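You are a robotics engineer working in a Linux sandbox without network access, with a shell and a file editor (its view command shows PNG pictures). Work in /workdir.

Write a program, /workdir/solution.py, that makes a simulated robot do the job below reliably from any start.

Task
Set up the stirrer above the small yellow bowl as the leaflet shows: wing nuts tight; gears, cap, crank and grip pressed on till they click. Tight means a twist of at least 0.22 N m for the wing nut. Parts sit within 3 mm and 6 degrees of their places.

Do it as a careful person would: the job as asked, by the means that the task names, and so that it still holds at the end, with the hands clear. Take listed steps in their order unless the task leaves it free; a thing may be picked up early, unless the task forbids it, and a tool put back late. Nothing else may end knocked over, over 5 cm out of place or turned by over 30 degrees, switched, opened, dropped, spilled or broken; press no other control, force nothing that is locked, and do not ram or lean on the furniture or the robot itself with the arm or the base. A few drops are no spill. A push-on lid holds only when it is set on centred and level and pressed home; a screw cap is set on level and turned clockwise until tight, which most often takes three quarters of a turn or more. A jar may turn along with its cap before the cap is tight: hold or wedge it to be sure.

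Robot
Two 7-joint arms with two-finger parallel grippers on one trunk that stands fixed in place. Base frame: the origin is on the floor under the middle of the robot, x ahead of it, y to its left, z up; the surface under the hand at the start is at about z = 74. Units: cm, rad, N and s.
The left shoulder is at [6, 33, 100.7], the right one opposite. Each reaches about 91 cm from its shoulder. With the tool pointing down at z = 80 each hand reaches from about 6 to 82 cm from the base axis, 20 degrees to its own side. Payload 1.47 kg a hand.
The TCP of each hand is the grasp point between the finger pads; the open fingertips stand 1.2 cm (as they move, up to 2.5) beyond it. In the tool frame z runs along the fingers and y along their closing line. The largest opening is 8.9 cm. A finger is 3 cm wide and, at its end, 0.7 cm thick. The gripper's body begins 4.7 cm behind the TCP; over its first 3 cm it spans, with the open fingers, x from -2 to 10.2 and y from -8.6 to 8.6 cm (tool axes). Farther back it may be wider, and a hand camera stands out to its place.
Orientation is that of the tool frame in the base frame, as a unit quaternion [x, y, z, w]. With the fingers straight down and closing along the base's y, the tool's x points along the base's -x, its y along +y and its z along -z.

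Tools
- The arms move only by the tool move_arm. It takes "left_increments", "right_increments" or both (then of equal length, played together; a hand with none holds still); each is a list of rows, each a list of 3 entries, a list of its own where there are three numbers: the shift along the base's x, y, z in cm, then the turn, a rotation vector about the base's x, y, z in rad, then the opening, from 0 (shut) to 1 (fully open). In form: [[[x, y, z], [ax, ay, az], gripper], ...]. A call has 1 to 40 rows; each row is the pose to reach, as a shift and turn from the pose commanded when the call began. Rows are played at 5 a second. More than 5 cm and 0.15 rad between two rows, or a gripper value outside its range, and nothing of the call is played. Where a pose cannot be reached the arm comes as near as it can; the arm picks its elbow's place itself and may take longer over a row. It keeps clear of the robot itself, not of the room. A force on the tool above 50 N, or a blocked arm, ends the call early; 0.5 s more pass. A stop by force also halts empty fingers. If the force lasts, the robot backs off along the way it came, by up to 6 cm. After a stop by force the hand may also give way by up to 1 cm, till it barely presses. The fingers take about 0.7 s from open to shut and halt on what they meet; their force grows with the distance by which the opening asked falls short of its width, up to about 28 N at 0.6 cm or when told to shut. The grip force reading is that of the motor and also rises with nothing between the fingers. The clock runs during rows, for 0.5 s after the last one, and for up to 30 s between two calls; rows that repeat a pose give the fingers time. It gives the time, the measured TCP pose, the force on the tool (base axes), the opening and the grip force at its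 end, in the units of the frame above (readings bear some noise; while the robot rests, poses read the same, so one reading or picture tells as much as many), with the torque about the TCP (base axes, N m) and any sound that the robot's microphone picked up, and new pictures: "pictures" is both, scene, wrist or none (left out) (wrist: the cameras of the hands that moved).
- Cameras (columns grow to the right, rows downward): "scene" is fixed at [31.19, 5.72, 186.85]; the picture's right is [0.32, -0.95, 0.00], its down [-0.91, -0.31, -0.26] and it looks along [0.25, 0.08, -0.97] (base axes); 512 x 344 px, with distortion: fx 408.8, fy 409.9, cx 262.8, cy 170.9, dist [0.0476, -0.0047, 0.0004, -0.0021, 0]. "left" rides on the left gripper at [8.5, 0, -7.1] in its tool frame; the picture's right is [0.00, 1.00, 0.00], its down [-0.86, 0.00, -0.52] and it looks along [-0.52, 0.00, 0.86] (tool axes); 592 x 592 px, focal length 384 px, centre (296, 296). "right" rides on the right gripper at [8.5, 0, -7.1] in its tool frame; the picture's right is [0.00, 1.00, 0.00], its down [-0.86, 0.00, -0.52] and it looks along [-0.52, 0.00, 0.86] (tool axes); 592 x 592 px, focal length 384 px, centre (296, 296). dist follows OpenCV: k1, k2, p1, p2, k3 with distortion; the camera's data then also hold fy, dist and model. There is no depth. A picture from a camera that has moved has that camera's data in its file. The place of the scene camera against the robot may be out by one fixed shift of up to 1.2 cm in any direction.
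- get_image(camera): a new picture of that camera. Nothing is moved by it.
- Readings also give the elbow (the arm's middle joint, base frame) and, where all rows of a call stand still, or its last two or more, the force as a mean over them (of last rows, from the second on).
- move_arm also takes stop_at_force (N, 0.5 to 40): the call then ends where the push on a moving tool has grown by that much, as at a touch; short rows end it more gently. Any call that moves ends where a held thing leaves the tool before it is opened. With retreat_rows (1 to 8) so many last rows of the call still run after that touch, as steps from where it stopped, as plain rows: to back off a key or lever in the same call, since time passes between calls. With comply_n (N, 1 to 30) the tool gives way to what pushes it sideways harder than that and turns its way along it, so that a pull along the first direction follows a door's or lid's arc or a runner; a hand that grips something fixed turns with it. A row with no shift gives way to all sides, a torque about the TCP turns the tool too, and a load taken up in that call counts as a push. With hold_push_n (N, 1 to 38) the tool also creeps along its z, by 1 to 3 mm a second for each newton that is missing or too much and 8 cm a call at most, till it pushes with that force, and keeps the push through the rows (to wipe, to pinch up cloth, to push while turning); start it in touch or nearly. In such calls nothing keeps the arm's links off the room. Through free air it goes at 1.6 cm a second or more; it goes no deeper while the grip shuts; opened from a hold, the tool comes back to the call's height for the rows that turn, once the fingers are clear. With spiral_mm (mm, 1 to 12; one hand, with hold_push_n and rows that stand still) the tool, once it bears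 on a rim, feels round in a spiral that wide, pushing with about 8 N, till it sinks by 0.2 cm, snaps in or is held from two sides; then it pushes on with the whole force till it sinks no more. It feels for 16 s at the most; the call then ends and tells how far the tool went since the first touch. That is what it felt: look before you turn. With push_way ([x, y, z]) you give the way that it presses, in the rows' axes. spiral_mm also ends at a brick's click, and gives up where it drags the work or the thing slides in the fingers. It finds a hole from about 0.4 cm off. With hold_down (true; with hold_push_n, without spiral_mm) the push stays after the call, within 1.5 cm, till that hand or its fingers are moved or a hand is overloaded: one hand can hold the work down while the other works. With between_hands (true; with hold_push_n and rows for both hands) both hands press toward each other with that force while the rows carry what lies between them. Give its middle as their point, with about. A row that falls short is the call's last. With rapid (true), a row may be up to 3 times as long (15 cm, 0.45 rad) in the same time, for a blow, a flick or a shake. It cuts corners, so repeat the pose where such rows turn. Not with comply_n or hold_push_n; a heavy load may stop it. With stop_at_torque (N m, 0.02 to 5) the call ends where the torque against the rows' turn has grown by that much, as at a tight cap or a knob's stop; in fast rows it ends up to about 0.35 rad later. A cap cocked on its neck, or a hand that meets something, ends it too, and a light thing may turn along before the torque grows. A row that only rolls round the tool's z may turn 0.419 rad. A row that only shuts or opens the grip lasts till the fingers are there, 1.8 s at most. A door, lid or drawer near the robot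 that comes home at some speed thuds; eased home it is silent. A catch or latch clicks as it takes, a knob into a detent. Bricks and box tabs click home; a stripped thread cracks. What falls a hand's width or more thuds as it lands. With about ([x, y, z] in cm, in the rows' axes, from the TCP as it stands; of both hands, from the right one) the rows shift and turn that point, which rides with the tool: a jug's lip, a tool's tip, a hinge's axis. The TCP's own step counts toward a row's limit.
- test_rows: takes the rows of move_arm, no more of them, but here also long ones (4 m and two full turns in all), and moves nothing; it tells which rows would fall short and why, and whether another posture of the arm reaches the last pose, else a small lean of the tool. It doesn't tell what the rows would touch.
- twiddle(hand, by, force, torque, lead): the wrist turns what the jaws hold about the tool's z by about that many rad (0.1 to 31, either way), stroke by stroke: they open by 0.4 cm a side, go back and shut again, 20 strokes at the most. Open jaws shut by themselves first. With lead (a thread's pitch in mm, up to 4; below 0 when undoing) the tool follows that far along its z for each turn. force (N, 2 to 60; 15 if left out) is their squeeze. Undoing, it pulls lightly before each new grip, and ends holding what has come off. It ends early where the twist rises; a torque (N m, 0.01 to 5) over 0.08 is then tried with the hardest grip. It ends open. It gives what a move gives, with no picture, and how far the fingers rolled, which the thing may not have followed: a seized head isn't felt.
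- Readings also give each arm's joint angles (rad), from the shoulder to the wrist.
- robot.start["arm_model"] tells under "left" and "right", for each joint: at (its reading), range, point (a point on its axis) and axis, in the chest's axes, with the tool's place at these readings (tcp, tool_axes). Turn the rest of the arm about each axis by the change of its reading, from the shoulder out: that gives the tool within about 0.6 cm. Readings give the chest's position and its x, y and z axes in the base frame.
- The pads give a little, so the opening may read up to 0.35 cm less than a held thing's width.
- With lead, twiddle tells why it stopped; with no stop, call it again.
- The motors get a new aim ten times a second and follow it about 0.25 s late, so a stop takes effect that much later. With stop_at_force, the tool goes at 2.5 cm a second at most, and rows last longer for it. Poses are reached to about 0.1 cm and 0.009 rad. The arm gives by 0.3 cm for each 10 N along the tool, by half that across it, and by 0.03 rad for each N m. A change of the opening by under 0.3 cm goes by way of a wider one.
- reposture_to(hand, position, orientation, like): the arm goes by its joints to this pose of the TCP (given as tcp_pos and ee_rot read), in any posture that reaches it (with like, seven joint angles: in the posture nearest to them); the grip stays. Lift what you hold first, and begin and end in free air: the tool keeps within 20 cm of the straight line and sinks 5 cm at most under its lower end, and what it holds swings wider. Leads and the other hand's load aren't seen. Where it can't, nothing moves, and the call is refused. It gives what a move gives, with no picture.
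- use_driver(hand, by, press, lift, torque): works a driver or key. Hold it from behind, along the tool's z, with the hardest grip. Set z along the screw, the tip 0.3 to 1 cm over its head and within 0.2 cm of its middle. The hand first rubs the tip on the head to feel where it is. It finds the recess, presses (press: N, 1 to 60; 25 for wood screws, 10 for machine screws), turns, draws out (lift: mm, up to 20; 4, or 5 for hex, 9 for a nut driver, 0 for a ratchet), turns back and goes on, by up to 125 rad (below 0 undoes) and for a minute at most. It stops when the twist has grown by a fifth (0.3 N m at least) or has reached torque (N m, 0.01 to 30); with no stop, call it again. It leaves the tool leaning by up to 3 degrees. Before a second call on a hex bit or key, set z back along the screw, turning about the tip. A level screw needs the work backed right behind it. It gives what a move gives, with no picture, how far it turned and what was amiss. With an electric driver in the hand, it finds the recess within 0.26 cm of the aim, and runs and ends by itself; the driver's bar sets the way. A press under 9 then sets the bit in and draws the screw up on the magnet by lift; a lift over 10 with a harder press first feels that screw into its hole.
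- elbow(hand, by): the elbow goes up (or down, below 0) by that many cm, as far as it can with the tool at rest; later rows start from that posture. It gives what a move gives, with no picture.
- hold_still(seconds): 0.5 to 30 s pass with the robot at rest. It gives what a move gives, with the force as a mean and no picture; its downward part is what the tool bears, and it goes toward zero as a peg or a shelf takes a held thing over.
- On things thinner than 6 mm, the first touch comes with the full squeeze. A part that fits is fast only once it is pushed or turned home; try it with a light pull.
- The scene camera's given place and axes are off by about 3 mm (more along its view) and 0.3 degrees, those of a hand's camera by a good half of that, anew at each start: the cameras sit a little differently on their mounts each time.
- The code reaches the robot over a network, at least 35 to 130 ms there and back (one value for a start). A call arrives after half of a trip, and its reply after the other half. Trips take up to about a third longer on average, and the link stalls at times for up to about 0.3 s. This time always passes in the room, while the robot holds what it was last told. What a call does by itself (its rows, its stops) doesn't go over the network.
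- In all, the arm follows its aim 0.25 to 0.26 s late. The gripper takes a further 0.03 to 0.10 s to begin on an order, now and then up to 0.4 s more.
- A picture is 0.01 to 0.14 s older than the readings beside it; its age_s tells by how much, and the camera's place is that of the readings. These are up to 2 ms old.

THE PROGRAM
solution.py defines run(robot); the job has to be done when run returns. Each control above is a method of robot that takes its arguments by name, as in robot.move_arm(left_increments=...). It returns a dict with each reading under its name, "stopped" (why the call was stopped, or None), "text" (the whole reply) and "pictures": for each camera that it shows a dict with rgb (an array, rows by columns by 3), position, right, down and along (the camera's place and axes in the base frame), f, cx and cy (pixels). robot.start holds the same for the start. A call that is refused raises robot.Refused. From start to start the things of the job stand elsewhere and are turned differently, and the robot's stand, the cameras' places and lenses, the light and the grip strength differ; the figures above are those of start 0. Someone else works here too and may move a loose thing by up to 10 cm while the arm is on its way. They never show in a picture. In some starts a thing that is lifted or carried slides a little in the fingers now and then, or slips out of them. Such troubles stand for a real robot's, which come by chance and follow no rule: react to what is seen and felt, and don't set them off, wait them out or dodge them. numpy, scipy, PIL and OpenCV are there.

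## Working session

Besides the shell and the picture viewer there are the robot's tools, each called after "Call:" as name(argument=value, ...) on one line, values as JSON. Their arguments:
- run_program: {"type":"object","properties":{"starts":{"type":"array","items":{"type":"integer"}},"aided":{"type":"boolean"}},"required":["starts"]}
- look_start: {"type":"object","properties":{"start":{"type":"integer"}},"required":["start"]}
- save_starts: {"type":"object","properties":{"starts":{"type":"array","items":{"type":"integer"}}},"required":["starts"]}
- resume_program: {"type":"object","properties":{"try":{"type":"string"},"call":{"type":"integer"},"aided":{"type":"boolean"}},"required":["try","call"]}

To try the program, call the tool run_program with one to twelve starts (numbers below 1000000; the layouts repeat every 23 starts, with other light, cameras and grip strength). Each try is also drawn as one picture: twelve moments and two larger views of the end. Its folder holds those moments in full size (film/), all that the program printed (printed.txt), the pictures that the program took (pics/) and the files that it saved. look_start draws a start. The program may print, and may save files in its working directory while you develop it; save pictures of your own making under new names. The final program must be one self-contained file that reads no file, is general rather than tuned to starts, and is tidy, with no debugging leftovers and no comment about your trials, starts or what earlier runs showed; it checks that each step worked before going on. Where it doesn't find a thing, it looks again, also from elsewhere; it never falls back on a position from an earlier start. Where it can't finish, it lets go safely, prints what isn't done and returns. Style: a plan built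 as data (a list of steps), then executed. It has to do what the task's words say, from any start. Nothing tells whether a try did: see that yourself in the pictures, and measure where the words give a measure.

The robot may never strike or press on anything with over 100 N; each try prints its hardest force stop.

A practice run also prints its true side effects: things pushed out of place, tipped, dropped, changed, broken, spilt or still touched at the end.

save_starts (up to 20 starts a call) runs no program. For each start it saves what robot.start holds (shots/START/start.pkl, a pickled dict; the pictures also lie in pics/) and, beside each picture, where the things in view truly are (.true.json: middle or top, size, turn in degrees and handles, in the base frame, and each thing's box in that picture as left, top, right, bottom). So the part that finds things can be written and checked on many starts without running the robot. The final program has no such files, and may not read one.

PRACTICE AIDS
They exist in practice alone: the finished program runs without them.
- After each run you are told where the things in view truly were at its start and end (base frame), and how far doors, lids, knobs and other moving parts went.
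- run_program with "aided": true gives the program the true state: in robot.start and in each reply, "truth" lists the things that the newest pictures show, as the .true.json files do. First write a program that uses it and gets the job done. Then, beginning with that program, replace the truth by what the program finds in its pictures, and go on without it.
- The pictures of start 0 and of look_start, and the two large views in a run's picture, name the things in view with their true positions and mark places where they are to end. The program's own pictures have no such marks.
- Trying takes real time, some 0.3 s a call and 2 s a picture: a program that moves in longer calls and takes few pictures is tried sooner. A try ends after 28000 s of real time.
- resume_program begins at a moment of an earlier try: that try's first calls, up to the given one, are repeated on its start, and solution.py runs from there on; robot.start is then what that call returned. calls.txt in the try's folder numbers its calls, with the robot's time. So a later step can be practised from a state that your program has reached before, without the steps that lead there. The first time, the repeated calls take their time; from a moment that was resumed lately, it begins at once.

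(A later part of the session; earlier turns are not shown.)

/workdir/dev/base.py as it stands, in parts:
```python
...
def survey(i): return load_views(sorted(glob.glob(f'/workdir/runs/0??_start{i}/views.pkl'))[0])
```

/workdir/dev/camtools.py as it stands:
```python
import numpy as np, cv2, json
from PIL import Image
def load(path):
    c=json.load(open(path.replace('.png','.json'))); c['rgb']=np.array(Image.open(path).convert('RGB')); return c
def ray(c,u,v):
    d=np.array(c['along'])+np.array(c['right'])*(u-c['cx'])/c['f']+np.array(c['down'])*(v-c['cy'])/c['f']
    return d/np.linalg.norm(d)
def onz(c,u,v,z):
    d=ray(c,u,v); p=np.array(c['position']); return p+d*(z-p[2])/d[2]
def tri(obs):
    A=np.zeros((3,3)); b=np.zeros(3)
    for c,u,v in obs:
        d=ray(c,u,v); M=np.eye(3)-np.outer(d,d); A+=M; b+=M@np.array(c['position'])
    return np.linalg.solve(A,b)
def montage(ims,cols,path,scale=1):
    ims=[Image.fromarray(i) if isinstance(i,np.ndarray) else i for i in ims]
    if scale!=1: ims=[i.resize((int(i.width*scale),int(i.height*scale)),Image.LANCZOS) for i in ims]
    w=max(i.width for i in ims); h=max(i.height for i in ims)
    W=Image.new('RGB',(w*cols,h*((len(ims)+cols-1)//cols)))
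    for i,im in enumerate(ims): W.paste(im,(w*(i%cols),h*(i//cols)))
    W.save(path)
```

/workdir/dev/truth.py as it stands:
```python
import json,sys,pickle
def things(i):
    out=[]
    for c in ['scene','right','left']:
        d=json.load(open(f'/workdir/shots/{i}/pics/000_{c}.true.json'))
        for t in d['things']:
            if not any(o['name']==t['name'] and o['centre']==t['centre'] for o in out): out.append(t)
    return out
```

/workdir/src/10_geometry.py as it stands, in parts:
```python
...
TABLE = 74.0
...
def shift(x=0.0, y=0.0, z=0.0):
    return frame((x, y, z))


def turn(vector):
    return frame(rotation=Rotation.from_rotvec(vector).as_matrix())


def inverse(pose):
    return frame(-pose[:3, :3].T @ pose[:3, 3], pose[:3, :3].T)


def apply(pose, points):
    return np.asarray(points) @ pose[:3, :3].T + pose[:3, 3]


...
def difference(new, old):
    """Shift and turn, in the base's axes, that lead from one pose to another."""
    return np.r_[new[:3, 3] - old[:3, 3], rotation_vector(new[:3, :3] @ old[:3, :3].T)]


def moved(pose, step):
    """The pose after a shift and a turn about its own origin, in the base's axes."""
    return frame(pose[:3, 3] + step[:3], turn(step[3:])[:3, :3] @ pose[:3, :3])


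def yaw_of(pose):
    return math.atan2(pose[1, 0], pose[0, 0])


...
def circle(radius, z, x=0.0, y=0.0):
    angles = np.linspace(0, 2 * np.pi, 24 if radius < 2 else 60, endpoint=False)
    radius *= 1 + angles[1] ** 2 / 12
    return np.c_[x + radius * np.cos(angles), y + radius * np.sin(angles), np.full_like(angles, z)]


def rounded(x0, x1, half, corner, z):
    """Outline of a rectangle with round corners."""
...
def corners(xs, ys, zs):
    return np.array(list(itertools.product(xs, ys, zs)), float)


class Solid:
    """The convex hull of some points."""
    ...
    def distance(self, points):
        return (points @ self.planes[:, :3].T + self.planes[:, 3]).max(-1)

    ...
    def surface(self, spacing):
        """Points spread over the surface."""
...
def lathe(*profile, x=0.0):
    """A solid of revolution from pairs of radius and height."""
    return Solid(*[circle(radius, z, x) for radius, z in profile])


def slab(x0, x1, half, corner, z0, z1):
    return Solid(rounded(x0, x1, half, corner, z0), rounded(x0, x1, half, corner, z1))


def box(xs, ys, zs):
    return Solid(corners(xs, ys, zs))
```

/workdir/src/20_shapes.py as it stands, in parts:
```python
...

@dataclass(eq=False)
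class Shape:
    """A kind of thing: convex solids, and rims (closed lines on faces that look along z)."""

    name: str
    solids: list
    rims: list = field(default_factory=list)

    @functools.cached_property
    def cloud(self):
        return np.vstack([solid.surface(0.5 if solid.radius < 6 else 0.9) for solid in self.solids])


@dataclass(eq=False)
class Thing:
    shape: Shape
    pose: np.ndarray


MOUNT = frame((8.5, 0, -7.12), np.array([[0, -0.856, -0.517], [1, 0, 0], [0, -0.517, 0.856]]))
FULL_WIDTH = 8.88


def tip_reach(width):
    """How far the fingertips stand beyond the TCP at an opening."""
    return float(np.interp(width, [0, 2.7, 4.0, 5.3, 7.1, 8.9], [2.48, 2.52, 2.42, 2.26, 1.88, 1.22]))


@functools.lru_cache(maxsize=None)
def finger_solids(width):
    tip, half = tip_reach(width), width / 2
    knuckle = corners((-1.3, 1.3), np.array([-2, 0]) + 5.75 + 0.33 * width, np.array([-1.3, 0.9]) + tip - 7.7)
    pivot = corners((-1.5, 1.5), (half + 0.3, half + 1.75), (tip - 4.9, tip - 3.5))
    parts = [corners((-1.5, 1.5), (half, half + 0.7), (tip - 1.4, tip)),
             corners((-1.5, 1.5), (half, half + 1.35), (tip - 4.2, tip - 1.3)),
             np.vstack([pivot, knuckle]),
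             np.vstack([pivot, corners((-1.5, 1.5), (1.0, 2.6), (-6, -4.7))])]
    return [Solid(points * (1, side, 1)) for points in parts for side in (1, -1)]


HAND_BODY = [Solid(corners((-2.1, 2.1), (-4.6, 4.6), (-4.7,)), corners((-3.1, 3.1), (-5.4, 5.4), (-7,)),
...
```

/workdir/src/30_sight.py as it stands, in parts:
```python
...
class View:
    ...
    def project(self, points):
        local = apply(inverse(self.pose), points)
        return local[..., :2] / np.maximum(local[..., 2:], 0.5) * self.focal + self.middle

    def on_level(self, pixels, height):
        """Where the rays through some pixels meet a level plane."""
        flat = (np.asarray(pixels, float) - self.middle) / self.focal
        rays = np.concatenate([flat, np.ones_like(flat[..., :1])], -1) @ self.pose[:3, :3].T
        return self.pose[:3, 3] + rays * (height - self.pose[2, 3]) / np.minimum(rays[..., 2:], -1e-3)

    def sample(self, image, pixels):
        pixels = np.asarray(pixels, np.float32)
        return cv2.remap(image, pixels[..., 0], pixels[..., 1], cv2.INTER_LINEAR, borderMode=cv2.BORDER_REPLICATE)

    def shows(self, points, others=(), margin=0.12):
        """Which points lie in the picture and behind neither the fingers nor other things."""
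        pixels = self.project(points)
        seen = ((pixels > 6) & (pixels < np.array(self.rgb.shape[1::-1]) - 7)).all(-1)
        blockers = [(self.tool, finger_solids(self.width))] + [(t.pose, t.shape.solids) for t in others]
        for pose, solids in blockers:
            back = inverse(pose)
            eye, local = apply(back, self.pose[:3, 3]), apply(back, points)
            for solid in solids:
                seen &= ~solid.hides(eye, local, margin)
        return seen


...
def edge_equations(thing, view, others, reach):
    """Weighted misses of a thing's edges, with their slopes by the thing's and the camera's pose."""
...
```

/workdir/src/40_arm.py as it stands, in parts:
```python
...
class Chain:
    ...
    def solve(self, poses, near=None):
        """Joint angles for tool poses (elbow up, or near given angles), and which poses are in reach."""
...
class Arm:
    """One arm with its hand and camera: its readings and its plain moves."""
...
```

View /workdir/pics/a.png

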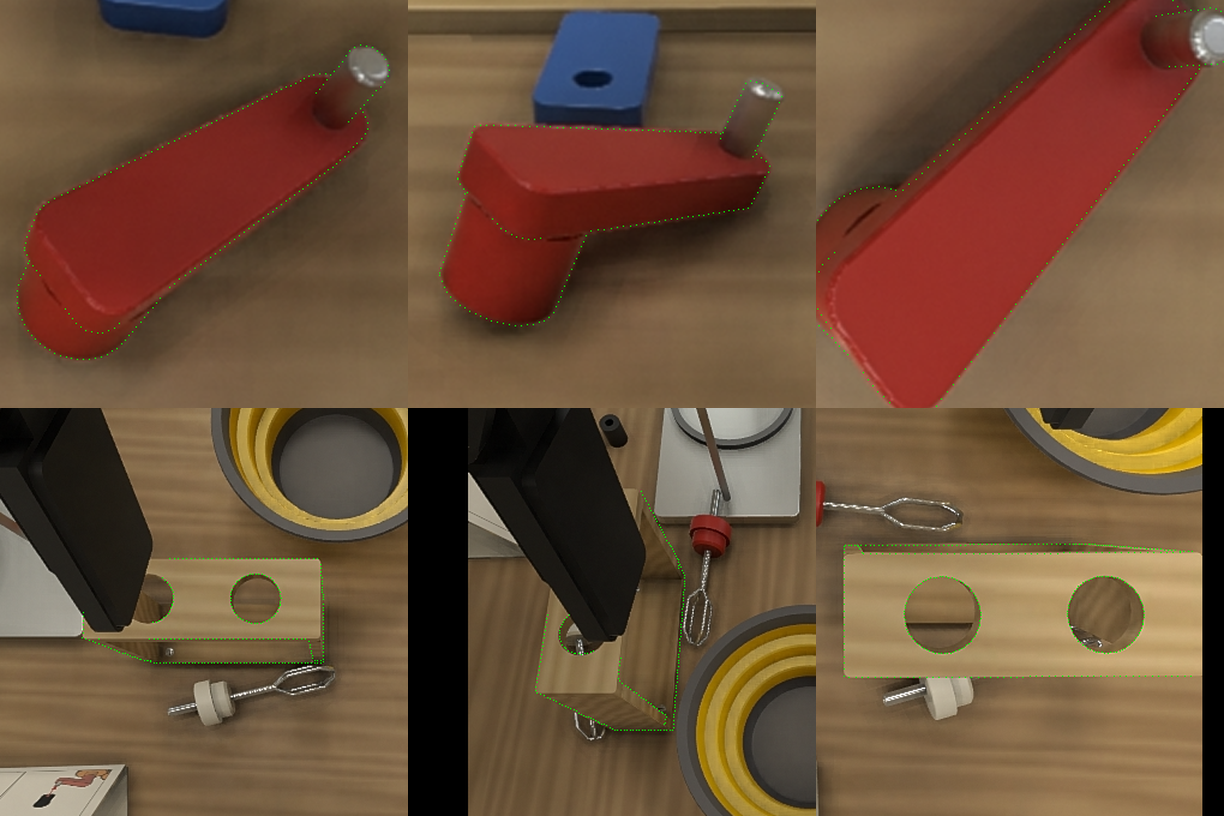

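```bash
cd /workdir
python3 - <<'E'
s=open('/workdir/src/20_shapes.py').read()
s=s.replace('''@dataclass(eq=False)
class Shape:
    """A kind of thing: convex solids, and rims (closed lines on faces that look along z)."""

    name: str
    solids: list
    rims: list = field(default_factory=list)

    @functools.cached_property
    def cloud(self):
        return np.vstack([solid.surface(0.5 if solid.radius < 6 else 0.9) for solid in self.solids])


@dataclass(eq=False)
class Thing:
    shape: Shape
    pose: np.ndarray

''','''@dataclass(eq=False)
class Shape:
    """A kind of thing, in its own frame; z is up once it is in its place."""

    name: str
    solids: list                                # convex pieces; the first `painted` bear the colour
    rims: list = field(default_factory=list)    # edges of holes in faces that look along z
    colour: str = ""
    painted: int = 9
    rests: tuple = ((0, 0),)                    # pitch and roll of the ways in which it may lie
    period: float = 0.0                         # the least turn about z that shows; 0 if it is round
    count: int = 1
    wires: list = field(default_factory=list)   # pieces that take up room but are seen through

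    @functools.cached_property
    def cloud(self):
        return np.vstack([solid.surface(0.5 if solid.radius < 6 else 0.9) for solid in self.solids + self.wires])

    @functools.cached_property
    def points(self):
        return np.vstack([solid.points for solid in self.solids + self.wires])

    @functools.cached_property
    def heart(self):
        """The middle of the coloured pieces."""
        points = np.vstack([solid.points for solid in self.solids[:self.painted]])
        return (points.min(0) + points.max(0)) / 2


@dataclass(eq=False)
class Thing:
    shape: Shape
    pose: np.ndarray
    fitted: bool = False

    @property
    def heart(self):
        return apply(self.pose, self.shape.heart)


QUARTER = np.pi / 2
PLATE_TOP, ROD_TOP, ROD_SPREAD, BEATER_SPREAD, CRANK_THROW = 1.2, 15.4, 12.8, 2.8, 5.0


def tube(name, length):
    return Shape(name, [lathe((1.08, 0), (1.08, length))], [circle(0.46, length)], "black",
                 rests=((0, 0), (QUARTER, 0)), count=2)


def beater(colour, top):
    solids = [lathe((1.98, 0), (1.98, 1.5)), lathe((1.3, -1.5), (1.59, -1.2), (1.59, 0)),
              lathe((0.39, 1.5), (0.39, top - 0.1), (0.3, top)), lathe((0.25, -5.6), (0.25, -1.5))]
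    cage = lathe((0.3, -11.1), (1.3, -10.1), (1.3, -7), (0.25, -5.6))
    return Shape(colour + " beater", solids, [], colour, 2, ((1.48, 0), (0, 0)), wires=[cage])


def wing(side):
    points = [(0.7, 0.25), (1.5, 0.3), (2.1, 1.35), (2.05, 2.15), (1.35, 2.2), (0.7, 1.25)]
    return Solid([(side * x, y, z) for x, z in points for y in (-0.16, 0.16)])


BASE = Shape("base", [slab(-14.96, 14.96, 7.46, 0.75, 0, PLATE_TOP)]
             + [lathe((0.39, PLATE_TOP), (0.39, ROD_TOP - 0.12), (0.28, ROD_TOP), x=x) for x in (-ROD_SPREAD, ROD_SPREAD)],
             [circle(6.85, 1.7), circle(5.98, 1.7)], period=np.pi)
RACK = Shape("rack", [box((-8.2, 8.2), (-2.8, 2.8), zs) for zs in ((11.3, 12.5), (0, 0.5))]
             + [box(xs, (-2.8, 2.8), (0.5, 11.3)) for xs in ((-8.2, -7.2), (7.2, 8.2))],
             [circle(1.73, 12.5, x) for x in (-3.7, 3.7)], period=np.pi)
STRIP = Shape("peg strip", [box((-11, 11), (-2.4, 2.4), (0, 0.8))], period=np.pi,
              wires=[box((-9, 9), (-0.5, 0.5), (0.8, 3.0))])
LEAFLET = Shape("leaflet", [Solid(corners((-21, 21), (0, 0.5), (0, 0.6)), corners((-21, 21), (15, 15.5), (26.6,))),
                            box((-21, 21), (0.5, 19), (0, 0.4))], period=2 * np.pi)
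BOWL = Shape("bowl", [lathe((10.03, 7.6), (10.03, 8.2))], wires=[lathe((5.3, 0), (7.6, 3.6), (9.3, 7.6))])
BRIDGE = Shape("bridge", [slab(-14.47, 14.47, 2.58, 0.57, 0, 1.2)],
               [circle(radius, 1.2, side * x) for radius, x in ((1.67, BEATER_SPREAD), (0.48, ROD_SPREAD))
                for side in (1, -1)], period=np.pi)
PILLAR, SPACER = tube("pillar", 8.14), tube("spacer", 2.2)
CLAMP = Shape("rim clamp", [slab(-1.35, 4.01, 1.29, 0.47, 0, 1)], [circle(0.47, 1)], "blue",
              rests=((0, 0), (0, QUARTER)), period=2 * np.pi, count=2)
NUT = Shape("wing nut", [lathe((0.89, 0), (0.89, 1.2)), wing(1), wing(-1)], [circle(0.42, 1.2)], "grey",
            period=np.pi, count=2)
WHITE, RED = beater("white", 4.5), beater("red", 5.4)
GEAR = Shape("gear", [lathe((2.63, 0), (2.63, 0.82)), lathe((1.09, 0.82), (1.09, 2))], [circle(0.42, 2)], "orange",
             count=2)
CAP = Shape("cap", [lathe((0.78, 0), (0.78, 1.2), (0.58, 1.38))], [], "black", rests=((0, 0), (QUARTER, 0)))
GRIP = Shape("grip", [lathe((1.08, 0), (1.08, 1.6)), lathe((1.08, 1.6), (1.23, 1.95), (1.23, 2.63), (0.98, 2.93))],
             [], "black", rests=((0, 0), (1.5, 0)))
CRANK = Shape("crank", [lathe((1.09, 0), (1.09, 1.87)),
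                        Solid(*[rounded(x, x + 0.9, half, 0.4, z) for x, half in ((-1.07, 1.03), (4.8, 0.73))
                                for z in (1.87, 2.8)]),
                        lathe((0.39, 2.8), (0.39, 4.15), (0.3, 4.25), x=CRANK_THROW)], [], "red", 2,
              ((0.36, 0.15), (0.36, -0.15), (0, QUARTER), (0, -QUARTER)), 2 * np.pi)
LOOSE = (GEAR, CLAMP, CRANK, RED, WHITE, PILLAR, GRIP, SPACER, CAP, NUT)
''')
open('/workdir/src/20_shapes.py','w').write(s)
E
cat > dev/col.py <<'E'
exec(open('/workdir/dev/base.py').read())
from truth import things
import collections
S=collections.defaultdict(list); W=[]
for i in [0,1,2,3,4,5,6,7,9,10,11,12,13,14,17,21]:
    V,_=survey(i); T=things(i)
    for v in V:
        L=np.log(cv2.GaussianBlur(v.rgb,(0,0),.8)+4); c=np.dstack([L[...,0]-L[...,1],L[...,2]-L[...,1],L[...,1]])
        m=(c[...,0]>.1)&(c[...,0]<.45)&(c[...,1]<-.15)&(c[...,1]>-.65)&(c[...,2]>3.8)
        wood=np.median(c[m],0); W.append(np.r_[wood,m.mean()])
        for t in T:
            n=t['name']; p=np.array(t['centre'],float)
            if 'beater' in n and 'gear' not in n: continue
            if n=='stirrer base': p[2]=75.2
            if n=='beater gear': p+=[1.8,0,-.2]
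            if n=='wing nut': p+=[.65*-np.sin(np.radians(t['yaw'])),.65*np.cos(np.radians(t['yaw'])),0.1]
            if n=='small folding bowl': p+=[8,0,1.8]
            if n=='stirrer bridge': p[2]+=.6
            if v.shows(p[None])[0]: S[n].append(v.sample(c,v.project(p[None,None]))[0,0]-wood)
        b=np.array([t for t in T if t['name']=='stirrer base'][0]['centre'])
        P=np.c_[np.random.uniform(-18,8,60)+b[0],np.random.uniform(-50,-18,60)+b[1],np.full(60,74)]; P=P[v.shows(P)]
        if len(P): S['wood']+=list(v.sample(c,v.project(P[None]))[0]-wood)
print('wood',np.percentile(W,[2,50,98],axis=0).T.round(2).tolist())
for n,a in S.items(): print(n,len(a),np.percentile(a,[5,20,50,80,95],axis=0).T.round(2).tolist())
E
python3 dev/col.py | sed 's/0000000[0-9]*//g; s/9999999[0-9]*/9/g'
```

```text
wood [[0.17, 0.21, 0.27], [-0.38, -0.33, -0.28], [4.58, 4.81, 5.05], [0.4, 0.51, 0.78]]
stirrer base 91 [[-0.23, -0.2, -0.18, -0.16, -0.15], [0.23, 0.25, 0.28, 0.3, 0.32], [0.07, 0.33, 0.56, 0.68, 0.79]]
stirrer bridge 82 [[-0.2, -0.2, -0.19, -0.18, -0.18], [0.28, 0.28, 0.29, 0.29, 0.3], [-0.22, -0.13, 0.0, 0.07, 0.18]]
long pillar 120 [[-0.17, -0.13, -0.07, -0.03, -0.01], [0.06, 0.1, 0.14, 0.24, 0.27], [-1.35, -1.24, -1.1, -0.78, -0.46]]
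short spacer 136 [[-0.19, -0.17, -0.16, -0.1, -0.05], [0.11, 0.18, 0.26, 0.28, 0.29], [-1.87, -1.33, -0.85, -0.64, -0.36]]
beater gear 125 [[0.3, 0.34, 0.39, 0.43, 0.46], [-0.59, -0.47, -0.33, -0.2, -0.13], [-0.38, -0.28, -0.19, -0.06, 0.0]]
spindle cap 60 [[-0.19, -0.18, -0.17, -0.16, -0.15], [0.25, 0.27, 0.28, 0.28, 0.29], [-0.78, -0.61, -0.53, -0.46, -0.35]]
wood 4042 [[-0.05, -0.02, -0.0, 0.01, 0.19], [-0.05, -0.01, 0.01, 0.04, 0.1], [-0.49, -0.1, 0.02, 0.12, 0.22]]
small folding bowl 64 [[-0.12, -0.07, -0.04, -0.02, -0.01], [-0.91, -0.8, -0.44, -0.17, 0.16], [-0.17, 0.27, 0.34, 0.41, 0.47]]
rim clamp 119 [[-0.65, -0.6, -0.55, -0.48, -0.41], [0.62, 0.68, 0.74, 0.77, 0.8], [-0.35, -0.29, -0.19, -0.09, -0.01]]
wing nut 120 [[-0.21, -0.19, -0.17, -0.14, -0.1], [0.18, 0.21, 0.26, 0.3, 0.33], [-0.25, -0.02, 0.19, 0.55, 0.68]]
stirrer crank 5 [[0.74, 0.79, 0.86, 0.96, 1.01], [0.08, 0.11, 0.16, 0.18, 0.19], [-0.97, -0.91, -0.67, -0.64, -0.59]]
```

```bash
cd /workdir; python3 - <<'E'
s=open('/workdir/src/20_shapes.py').read()
s=s.replace('''LEAFLET = Shape("leaflet", [Solid(corners((-21, 21), (0, 0.5), (0, 0.6)), corners((-21, 21), (15, 15.5), (26.6,))),
                            box((-21, 21), (0.5, 19), (0, 0.4))], period=2 * np.pi)''','''LEAFLET = Shape("leaflet", [box((0, 19), (-21, 21), (0, 0.4)),
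                            Solid(corners((0, 0.5), (-21, 21), (0.5,)), corners((15, 15.5), (-21, 21), (26.6,)))],
                period=2 * np.pi)''')
open('/workdir/src/20_shapes.py','w').write(s)
s=open('/workdir/src/30_sight.py').read()
s=s.replace('''    def shows(self, points''','''    def hulls(self, pose, solids):
        return [cv2.convexHull((16 * self.project(apply(pose, solid.points))).astype(np.int32)) for solid in solids]

    def cover(self, pose, solids, grow=0):
        """The pixels that some solids cover."""
        mask = np.zeros(self.rgb.shape[:2], np.uint8)
        for hull in self.hulls(pose, solids):
            cv2.fillConvexPoly(mask, hull, 1, shift=4)
        return cv2.dilate(mask, np.ones((2 * grow + 1,) * 2, np.uint8))

    @functools.cached_property
    def unblocked(self):
        """The pixels that the hand leaves free."""
        mask = 1 - self.cover(self.tool, finger_solids(self.width), 5)
        mask[-22:] = 0
        return mask

    @functools.cached_property
    def colours(self):
        """Masks of the colours, judged against the table's wood."""
        logs = np.log(cv2.GaussianBlur(self.rgb, (0, 0), 0.7) + 4)
        red, blue, light = logs[..., 0] - logs[..., 1], logs[..., 2] - logs[..., 1], logs[..., 1]
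        wood = (red > 0.12) & (red < 0.4) & (blue < -0.2) & (blue > -0.55) & (light > 3.8)
        if wood.mean() < 0.03:
            wood = np.ones_like(wood)
        red, blue, light = (channel - np.median(channel[wood]) for channel in (red, blue, light))
        masks = {"black": (red < 0.02) & (red > -0.3) & ((light < -0.3) & (blue > 0.15) | (light < -0.75)),
                 "grey": (red < -0.07) & (red > -0.3) & (blue > 0.11) & (light > -0.6),
                 "white": (red < -0.05) & (red > -0.3) & (blue > 0.07) & (light > -0.25),
                 "blue": (red < -0.3) & (blue > 0.45),
                 "orange": (red > 0.2) & (blue < -0.07) & (light > -1.2) & (blue < 0.3 - 0.6 * red),
                 "red": (red > 0.36) & (blue > -0.15),
                 "wood": (np.abs(red) < 0.1) & (np.abs(blue) < 0.11) & (light > -0.6)}
        return {name: mask.astype(np.uint8) & self.unblocked for name, mask in masks.items()}

    def shows(self, points''')
s+='''def stiffness(spreads, axes=np.eye(3)):
    """The weight of a prior on a pose, from its spreads (cm and rad) along and about some axes."""
    both = np.kron(np.eye(2), axes)
    return both @ np.diag(1 / np.square(spreads)) @ both.T


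FLAT = stiffness((3, 3, 0.01, 0.002, 0.002, 0.5))
PROPPED = stiffness((3, 3, 0.5, 0.15, 0.15, 0.5))
CAMERA = stiffness((0.15, 0.15, 0.15, 0.003, 0.003, 0.003))


def lying_prior(thing):
    return PROPPED if thing.shape in (RED, WHITE, CRANK) else FLAT


def fit(things, views, others=(), reaches=(5, 4, 3, 2, 2), priors=None, arms=()):
    """Moves things, and the cameras of the given arms on their mounts, till the edges in the views agree."""
    priors = [lying_prior(thing) for thing in things] if priors is None else priors
    origins = [thing.pose for thing in things]
    size = 6 * (len(things) + len(arms))
    for reach in reaches:
        matrix, vector = np.zeros((size, size)), np.zeros(size)
        drifts = [difference(thing.pose, origin) for thing, origin in zip(things, origins)]
        drifts += [difference(arm.camera_error, np.eye(4)) for arm in arms]
        for k, (prior, drift) in enumerate(zip(priors + [CAMERA] * len(arms), drifts)):
            matrix[6 * k:6 * k + 6, 6 * k:6 * k + 6], vector[6 * k:6 * k + 6] = prior, -prior @ drift
        for view, (k, thing) in itertools.product(views, enumerate(things)):
            slopes, by_camera, offsets, weights = edge_equations(thing, view, others, reach)
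            columns = 6 * k + np.arange(6)
            if view.arm in arms:
                slopes = np.c_[slopes, by_camera]
                columns = np.r_[columns, 6 * (len(things) + arms.index(view.arm)) + np.arange(6)]
            matrix[np.ix_(columns, columns)] += slopes.T @ (slopes * weights[:, None])
            vector[columns] += slopes.T @ (weights * offsets)
        steps = np.linalg.solve(matrix, vector).reshape(-1, 6)
        for thing, step in zip(things, steps):
            thing.pose = moved(thing.pose, step)
        for arm, step in zip(arms, steps[len(things):]):
            arm.camera_error = moved(arm.camera_error, step)


def edge_match(thing, views, others=()):
    """The share of a thing's outline that the views bear out."""
    weights = np.concatenate([[]] + [edge_equations(thing, view, others, 3)[3] for view in views])
    return weights.sum() / (len(weights) + 10)


def colour_match(thing, view):
    """How well a thing's silhouette and its colour's patch cover each other."""
    hulls = view.hulls(thing.pose, thing.shape.solids[:thing.shape.painted])
    pixels = np.vstack(hulls)[:, 0] // 16
    low, high = np.maximum(pixels.min(0) - 8, 0), np.minimum(pixels.max(0) + 9, view.unblocked.shape[::-1])
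    if (high <= low).any():
        return 0.0
    window = np.s_[low[1]:high[1], low[0]:high[0]]
    inside = np.zeros((high - low)[::-1], np.uint8)
    for hull in hulls:
        cv2.fillConvexPoly(inside, (hull - 16 * low).astype(np.int32), 1, shift=4)
    inside &= view.unblocked[window]
    patch = view.colours[thing.shape.colour][window] & cv2.dilate(inside, np.ones((11, 11), np.uint8))
    return np.count_nonzero(inside & patch) / (np.count_nonzero(inside | patch) + 5)


def showing(thing, views, others=()):
    """The views in which the middle of a thing is not hidden."""
    others = [other for other in others if other is not thing]
    return [view for view in views if view.shows(thing.heart[None], others)[0]]


def match(thing, views, others=()):
    """How sure it is that a thing is where it is thought to be, from 0 to 1."""
    edges = edge_match(thing, views, others)
    if not thing.shape.colour:
        return edges
    patches = sorted(colour_match(thing, view) for view in views)
    return math.sqrt(edges * np.mean(patches[len(patches) // 3:])) if patches else 0.0


def resting(shape, rest, yaw, xy=(0, 0), level=TABLE):
    """The pose of a thing that lies in one of its ways, with its middle over a point."""
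    pose = turn(Z * yaw) @ turn(Y * rest[0]) @ turn(X * rest[1])
    pose[:2, 3] = xy - apply(pose, shape.heart)[:2]
    pose[2, 3] = level - apply(pose, shape.points)[:, 2].min()
    return pose


def find_large(shape, views, middle, span, others=(), yaws=None):
    """Finds a large thing within a span about a point by the level edges on its first solid."""
    scale, top = 3, shape.solids[0].points[:, 2].max()
    half = int(np.abs(shape.solids[0].points[:, :2]).max() * 1.45 * scale)
    xs, ys = (c + np.arange(-s * scale - half, s * scale + half + 1) / scale for c, s in zip(middle, span))
    grid = np.stack([*np.meshgrid(xs, ys), np.full((len(ys), len(xs)), TABLE + top)], -1)
    edges, count = 0, 0.5
    for view in views:
        pixels = view.project(grid)
        free = np.pad(view.unblocked[2:-2, 2:-2], 2)
        for other in others:
            free &= 1 - view.cover(other.pose, other.shape.solids + other.shape.wires, 3)
        seen = view.sample(free, pixels)[..., None]
        flat = np.log(view.sample(cv2.GaussianBlur(view.rgb, (0, 0), 1), pixels) + 20)
        gx, gy = (cv2.Sobel(flat, -1, *order) / 8 for order in ((1, 0), (0, 1)))
        tensor = np.dstack([(gx * gx - gy * gy).sum(-1), 2 * (gx * gy).sum(-1)])
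        edges = edges + seen * tensor / (np.linalg.norm(tensor, axis=-1, keepdims=True) + 0.008)
        count = count + seen
    edges = cv2.GaussianBlur((edges / count).astype(np.float32), (0, 0), 0.8)
    points, normals = [], []
    for loop in [shape.solids[0].points] + shape.rims:
        loop = cv2.convexHull(loop[:, :2].astype(np.float32))[:, 0]
        for a, b in zip(loop, np.roll(loop, -1, 0)):
            line = np.linspace(a, b, int(np.linalg.norm(b - a) * scale) + 1, endpoint=False)
            points += list(line)
            normals += [math.atan2(*(b - a)[::-1]) + QUARTER] * len(line)
    found = []
    for yaw in np.arange(0, shape.period + 0.01, 0.04) if yaws is None else yaws:
        column, row = (np.array(points) @ turn(Z * yaw)[:2, :2].T * scale + half).round().astype(int).T
        template = np.zeros((2 * half + 1, 2 * half + 1, 2), np.float32)
        template[row, column] = np.c_[np.cos(2 * (np.array(normals) + yaw)), np.sin(2 * (np.array(normals) + yaw))]
        _, best, _, (column, row) = cv2.minMaxLoc(cv2.matchTemplate(edges, template, cv2.TM_CCORR))
        found.append((best, xs[column + half], ys[row + half], yaw))
    _, x, y, yaw = max(found)
    thing = Thing(shape, shift(x, y, TABLE) @ turn(Z * yaw))
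    fit([thing], views, others, (8, 6, 4, 3, 2))
    return thing


def guesses(shapes, view, others, allowed):
    """Things that would explain the patches of their colour in a view, each with its merit."""
    mask = view.colours[shapes[0].colour].copy()
    if shapes[0].colour in ("grey", "white"):
        for other in others:
            if other.shape in (BASE, BRIDGE, LEAFLET):
                mask &= 1 - view.cover(other.pose, other.shape.solids, 2)
    mask = cv2.morphologyEx(mask, cv2.MORPH_CLOSE, np.ones((3, 3), np.uint8))
    if shapes[0] is not NUT:
        mask = cv2.morphologyEx(mask, cv2.MORPH_OPEN, np.ones((5, 5), np.uint8))
    _, _, stats, centres = cv2.connectedComponentsWithStats(mask)
    for area, centre in zip(stats[1:, cv2.CC_STAT_AREA], centres[1:]):
        spot = view.on_level(centre, TABLE + 1)
        size = area * (np.linalg.norm(spot - view.pose[:3, 3]) / view.focal) ** 2
        if not 0.6 < size < 45 or not allowed(spot):
            continue
        for shape in shapes:
            for rest in shape.rests:
                period = shape.period if rest == (0, 0) else 2 * np.pi
                height = apply(resting(shape, rest, 0), shape.heart)[2]
                xy = view.on_level(centre, height)[:2]
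                things = [Thing(shape, resting(shape, rest, yaw, xy)) for yaw in np.arange(0, period + 0.01, 0.26)]
                merits = [colour_match(thing, view) for thing in things]
                yield max(merits), things[int(np.argmax(merits))]


def find_small(wanted, views, others, allowed):
    """Finds as many things of each shape as the wanted list names, as far as the views show them."""
    candidates = []
    for colour in {shape.colour for shape in wanted}:
        shapes = [shape for shape in LOOSE if shape.colour == colour]
        tried = []
        for merit, thing in sorted((guess for view in views for guess in guesses(shapes, view, others, allowed)),
                                   key=lambda guess: -guess[0]):
            start, axis = thing.heart, thing.pose[:3, 2]
            if merit < (0.2 if thing.shape is NUT else 0.45) or sum(
                    shape is thing.shape and np.linalg.norm(start - heart) < 0.8 and axis @ was > 0.95
                    for shape, heart, was in tried) >= 2:
                continue
            tried.append((thing.shape, start, axis))
            seen = showing(thing, views, others)
            fit([thing], seen, others, (7, 5, 3, 2))
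            candidates.append((match(thing, seen, others) * len(seen) / (len(seen) + 0.2), thing))
    found, taken, missing = [], [t for t in others if t.shape in LOOSE], list(wanted)
    for merit, thing in sorted(candidates, key=lambda candidate: -candidate[0]):
        if merit > 0.3 and not any(overlap(thing, other) for other in taken):
            thing.merit = merit
            taken.append(thing)
            if thing.shape in missing:
                missing.remove(thing.shape)
                found.append(thing)
    return found


def overlap(one, other):
    """Whether the middle of either thing lies within the other."""
    return any(solid.distance(apply(inverse(a.pose), b.heart)) < 0.4
               for a, b in ((one, other), (other, one)) for solid in a.shape.solids + a.shape.wires)


'''
open('/workdir/src/30_sight.py','w').write(s)
E
cat > dev/t_det.py <<'E'
exec(open('/workdir/dev/base.py').read())
from truth import things as truth
import time
NM={'stirrer base':BASE,'small folding bowl':BOWL,'stirrer bridge':BRIDGE,'long pillar':PILLAR,'short spacer':SPACER,'rim clamp':CLAMP,'wing nut':NUT,'beater gear':GEAR,'spindle cap':CAP,'red beater':RED,'white beater':WHITE,'stirrer crank':CRANK,'crank grip':GRIP}
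def centre(t): P=t.shape.points; return apply(t.pose,(P.min(0)+P.max(0))/2)
def detect(V,A):
    base=find_large(BASE,V[:1],(55,20),(25,25)); b=base.pose[:2,3]
    fit([base],V); T=[base]
    T.append(find_large(LEAFLET,V,b+(18,0),(14,14),T,np.arange(-.2,.21,.02)))
    T.append(find_large(BOWL,V,b+(-8,30),(25,30),T))
    T.append(find_large(BRIDGE,V,b,(35,25),T))
    T.append(find_large(RACK,V,b+(5,30),(16,16),T))
    T.append(find_large(STRIP,V,b+(0,-32),(16,16),T))
    lf=inverse(T[1].pose)
    def allowed(p):
        q=apply(lf,p); return abs(p[0]-b[0])<36 and -68<p[1]-b[1]<60 and not(q[0]>0 and abs(q[1])<21)
    T+=find_small([s for s in LOOSE for _ in range(s.count)],V,T,allowed)
    fit(T,V,T,(4,3,2,2),arms=list(A.values()))
    return T
if __name__=='__main__':
  for i in map(int,sys.argv[1:]):
    V,A=survey(i); V=[v for v in V if v.tag=='s']; t0=time.time()
    T=detect(V,A); b=T[0].pose[:2,3]
    s=f'{i} {time.time()-t0:.0f}s n={len(T)} '+' '.join(f'{t.shape.name[:4]}({t.pose[0,3]-b[0]:.0f},{t.pose[1,3]-b[1]:.0f},{np.degrees(yaw_of(t.pose)):.0f})' for t in T if t.shape in(LEAFLET,RACK,STRIP))
    s+=' m '+' '.join(f'{t.shape.name[:2]}{100*match(t,showing(t,V,T) if t.shape.colour else V,T):.0f}'+('L' if t.pose[2,2]<.8 and t.shape not in(RED,WHITE) else '') for t in T)
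    E=[]
    for g in truth(i):
        c=[centre(t)-g['centre'] for t in T if t.shape is NM[g['name']]]
        e=min(c,key=np.linalg.norm) if c else np.ones(3)*99
        if np.linalg.norm(e)>.25: s+=f' !{g["name"]}{e.round(2)}'
        else: E.append(e)
    print(s,'err',np.mean(E,0).round(2),np.std(E,0).round(2),flush=True)
    pickle.dump([(t.shape.name,t.pose) for t in T],open(f'/workdir/pics/det{i}.pkl','wb'))
E
(OMP_NUM_THREADS=1 python3 dev/t_det.py 0 1 2 3 & OMP_NUM_THREADS=1 python3 dev/t_det.py 4 5 6 7; wait) 2>&1
```

```text
4 56s n=21 leaf(21,-3,-3) rack(8,29,90) peg (8,-31,90) m ba65 le63 bo47 br66 ra42 pe65 ri78 pi74 cr77 ri77 ca70 sp79 gr69 sp78 ge65 re59 ge64 wi62 pi48 wi51 wh43 !red beater[-0.08  0.2  -0.14] !white beater[-3.17 -6.51 -0.09] !long pillar[ 0.19 -0.28 -0.03] err [ 0.03 -0.04 -0.01] [0.05 0.05 0.03]
0 61s n=20 leaf(20,-1,4) rack(6,26,90) peg (6,-34,90) m ba65 le53 bo67 br76 ra42 pe55 cr79 pi81 ri75 sp81 ri77 re65 ge72 ge67 sp79 wh58 ca73 pi79 wi57 wi62 !red beater[-0.17  0.01 -0.24] !white beater[-0.08 -0.27 -0.19] err [ 0.02 -0.01 -0.  ] [0.03 0.03 0.02]
1 54s n=21 leaf(12,-3,0) rack(-1,27,90) peg (-1,-33,90) m ba67 le54 bo54 br77 ra45 pe45 ge79 pi84L ri77 sp82 ge75 ri85 pi83 cr81 ca68 sp81 gr77 wh60 wi63 re61 wi60 !red beater[-0.36  0.18 -0.45] err [-0.    0.01 -0.  ] [0.04 0.05 0.02]
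5 65s n=21 leaf(19,-0,-1) rack(5,28,90) peg (5,-32,90) m ba63 le56 bo48 br65 ra35 pe59 sp80 sp82 pi80 ri76 gr77 pi78 ge74 ge72 ca78 ri78 wi61 cr61L re61 wi59 wh47 !red beater[-0.14 -0.25 -0.25] !white beater[-6.86  0.    0.05] err [ 0.03 -0.01 -0.  ] [0.03 0.03 0.01]
2 51s n=21 leaf(23,5,-7) rack(9,31,90) peg (9,-29,90) m ba71 le63 bo58 br80 ra44 pe67 ri86 pi85 pi82 cr81 sp86 ca80 sp85 gr82 ge77 ge77 ri78 wi70 wh67 wi66 re58 !red beater[-0.05 -0.54 -1.02] !white beater[0.28 0.16 0.08] err [ 0.02  0.02 -0.01] [0.03 0.03 0.02]
6 53s n=21 leaf(17,5,2) rack(1,26,90) peg (1,-34,91) m ba55 le49 bo59 br59 ra38 pe32 pi66 cr61 sp68 ri66 sp59 ge64 ri62 ca59 pi75 re58 gr59 ge57 wh47 wi44 wi44 !white beater[-0.51 -0.16 -0.2 ] !wing nut[-0.21  0.16  0.  ] !beater gear[-0.13 -0.23  0.  ] err [-0.01 -0.04 -0.  ] [0.12 0.07 0.02]
3 45s n=21 leaf(20,-2,2) rack(7,29,90) peg (7,-31,90) m ba67 le63 bo68 br78 ra45 pe57 cr81 sp82 pi85 wh67 ri85 sp80 ge73 pi83 ge67 ca71 re54 gr77 ri73 wi40 wi40 !red beater[ 0.39 -0.26  0.14] !wing nut[ 0.32  0.08 -0.  ] err [0.05 0.04 0.02] [0.05 0.06 0.05]
7 48s n=21 leaf(19,-1,0) rack(7,28,90) peg (7,-32,90) m ba64 le52 bo62 br68 ra40 pe64 sp82 ri79 cr80 pi82 sp82 ge74 ca72 pi82 gr78 ge67 ri74 re61 wi61 wi60 wh43 !red beater[0.   0.11 0.29] !white beater[ 3.24 -7.03 -0.12] err [ 0.01  0.05 -0.  ] [0.04 0.03 0.01]
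```

```bash
cd /workdir; ls; ls src dev runs; wc -l src/*.py dev/*.py
```

```text
dev
pics
runs
shots
solution.py
src
start0
dev:
base.py
camtools.py
col.py
kin.py
lib0.py
lib1.py
m1.py
m1b.py
m2.py
m3.py
ortho.py
t_det.py
truth.py
x_survey.py

runs:
003_start0
004_start8
005_start8
006_start8
007_start8
008_start0
008_start1
008_start2
008_start6
009_start10
009_start11
009_start12
009_start13
009_start14
009_start17
009_start21
009_start3
009_start4
009_start5
009_start7
009_start9

src:
00_head.py
10_geometry.py
20_shapes.py
30_sight.py
40_arm.py
   12 src/00_head.py
  125 src/10_geometry.py
  124 src/20_shapes.py
  321 src/30_sight.py
  120 src/40_arm.py
   62 dev/base.py
   21 dev/camtools.py
   24 dev/col.py
   42 dev/kin.py
   23 dev/lib0.py
   31 dev/lib1.py
   15 dev/m1.py
   31 dev/m1b.py
   21 dev/m2.py
   24 dev/m3.py
   14 dev/ortho.py
   33 dev/t_det.py
    8 dev/truth.py
   26 dev/x_survey.py
 1077 total
```

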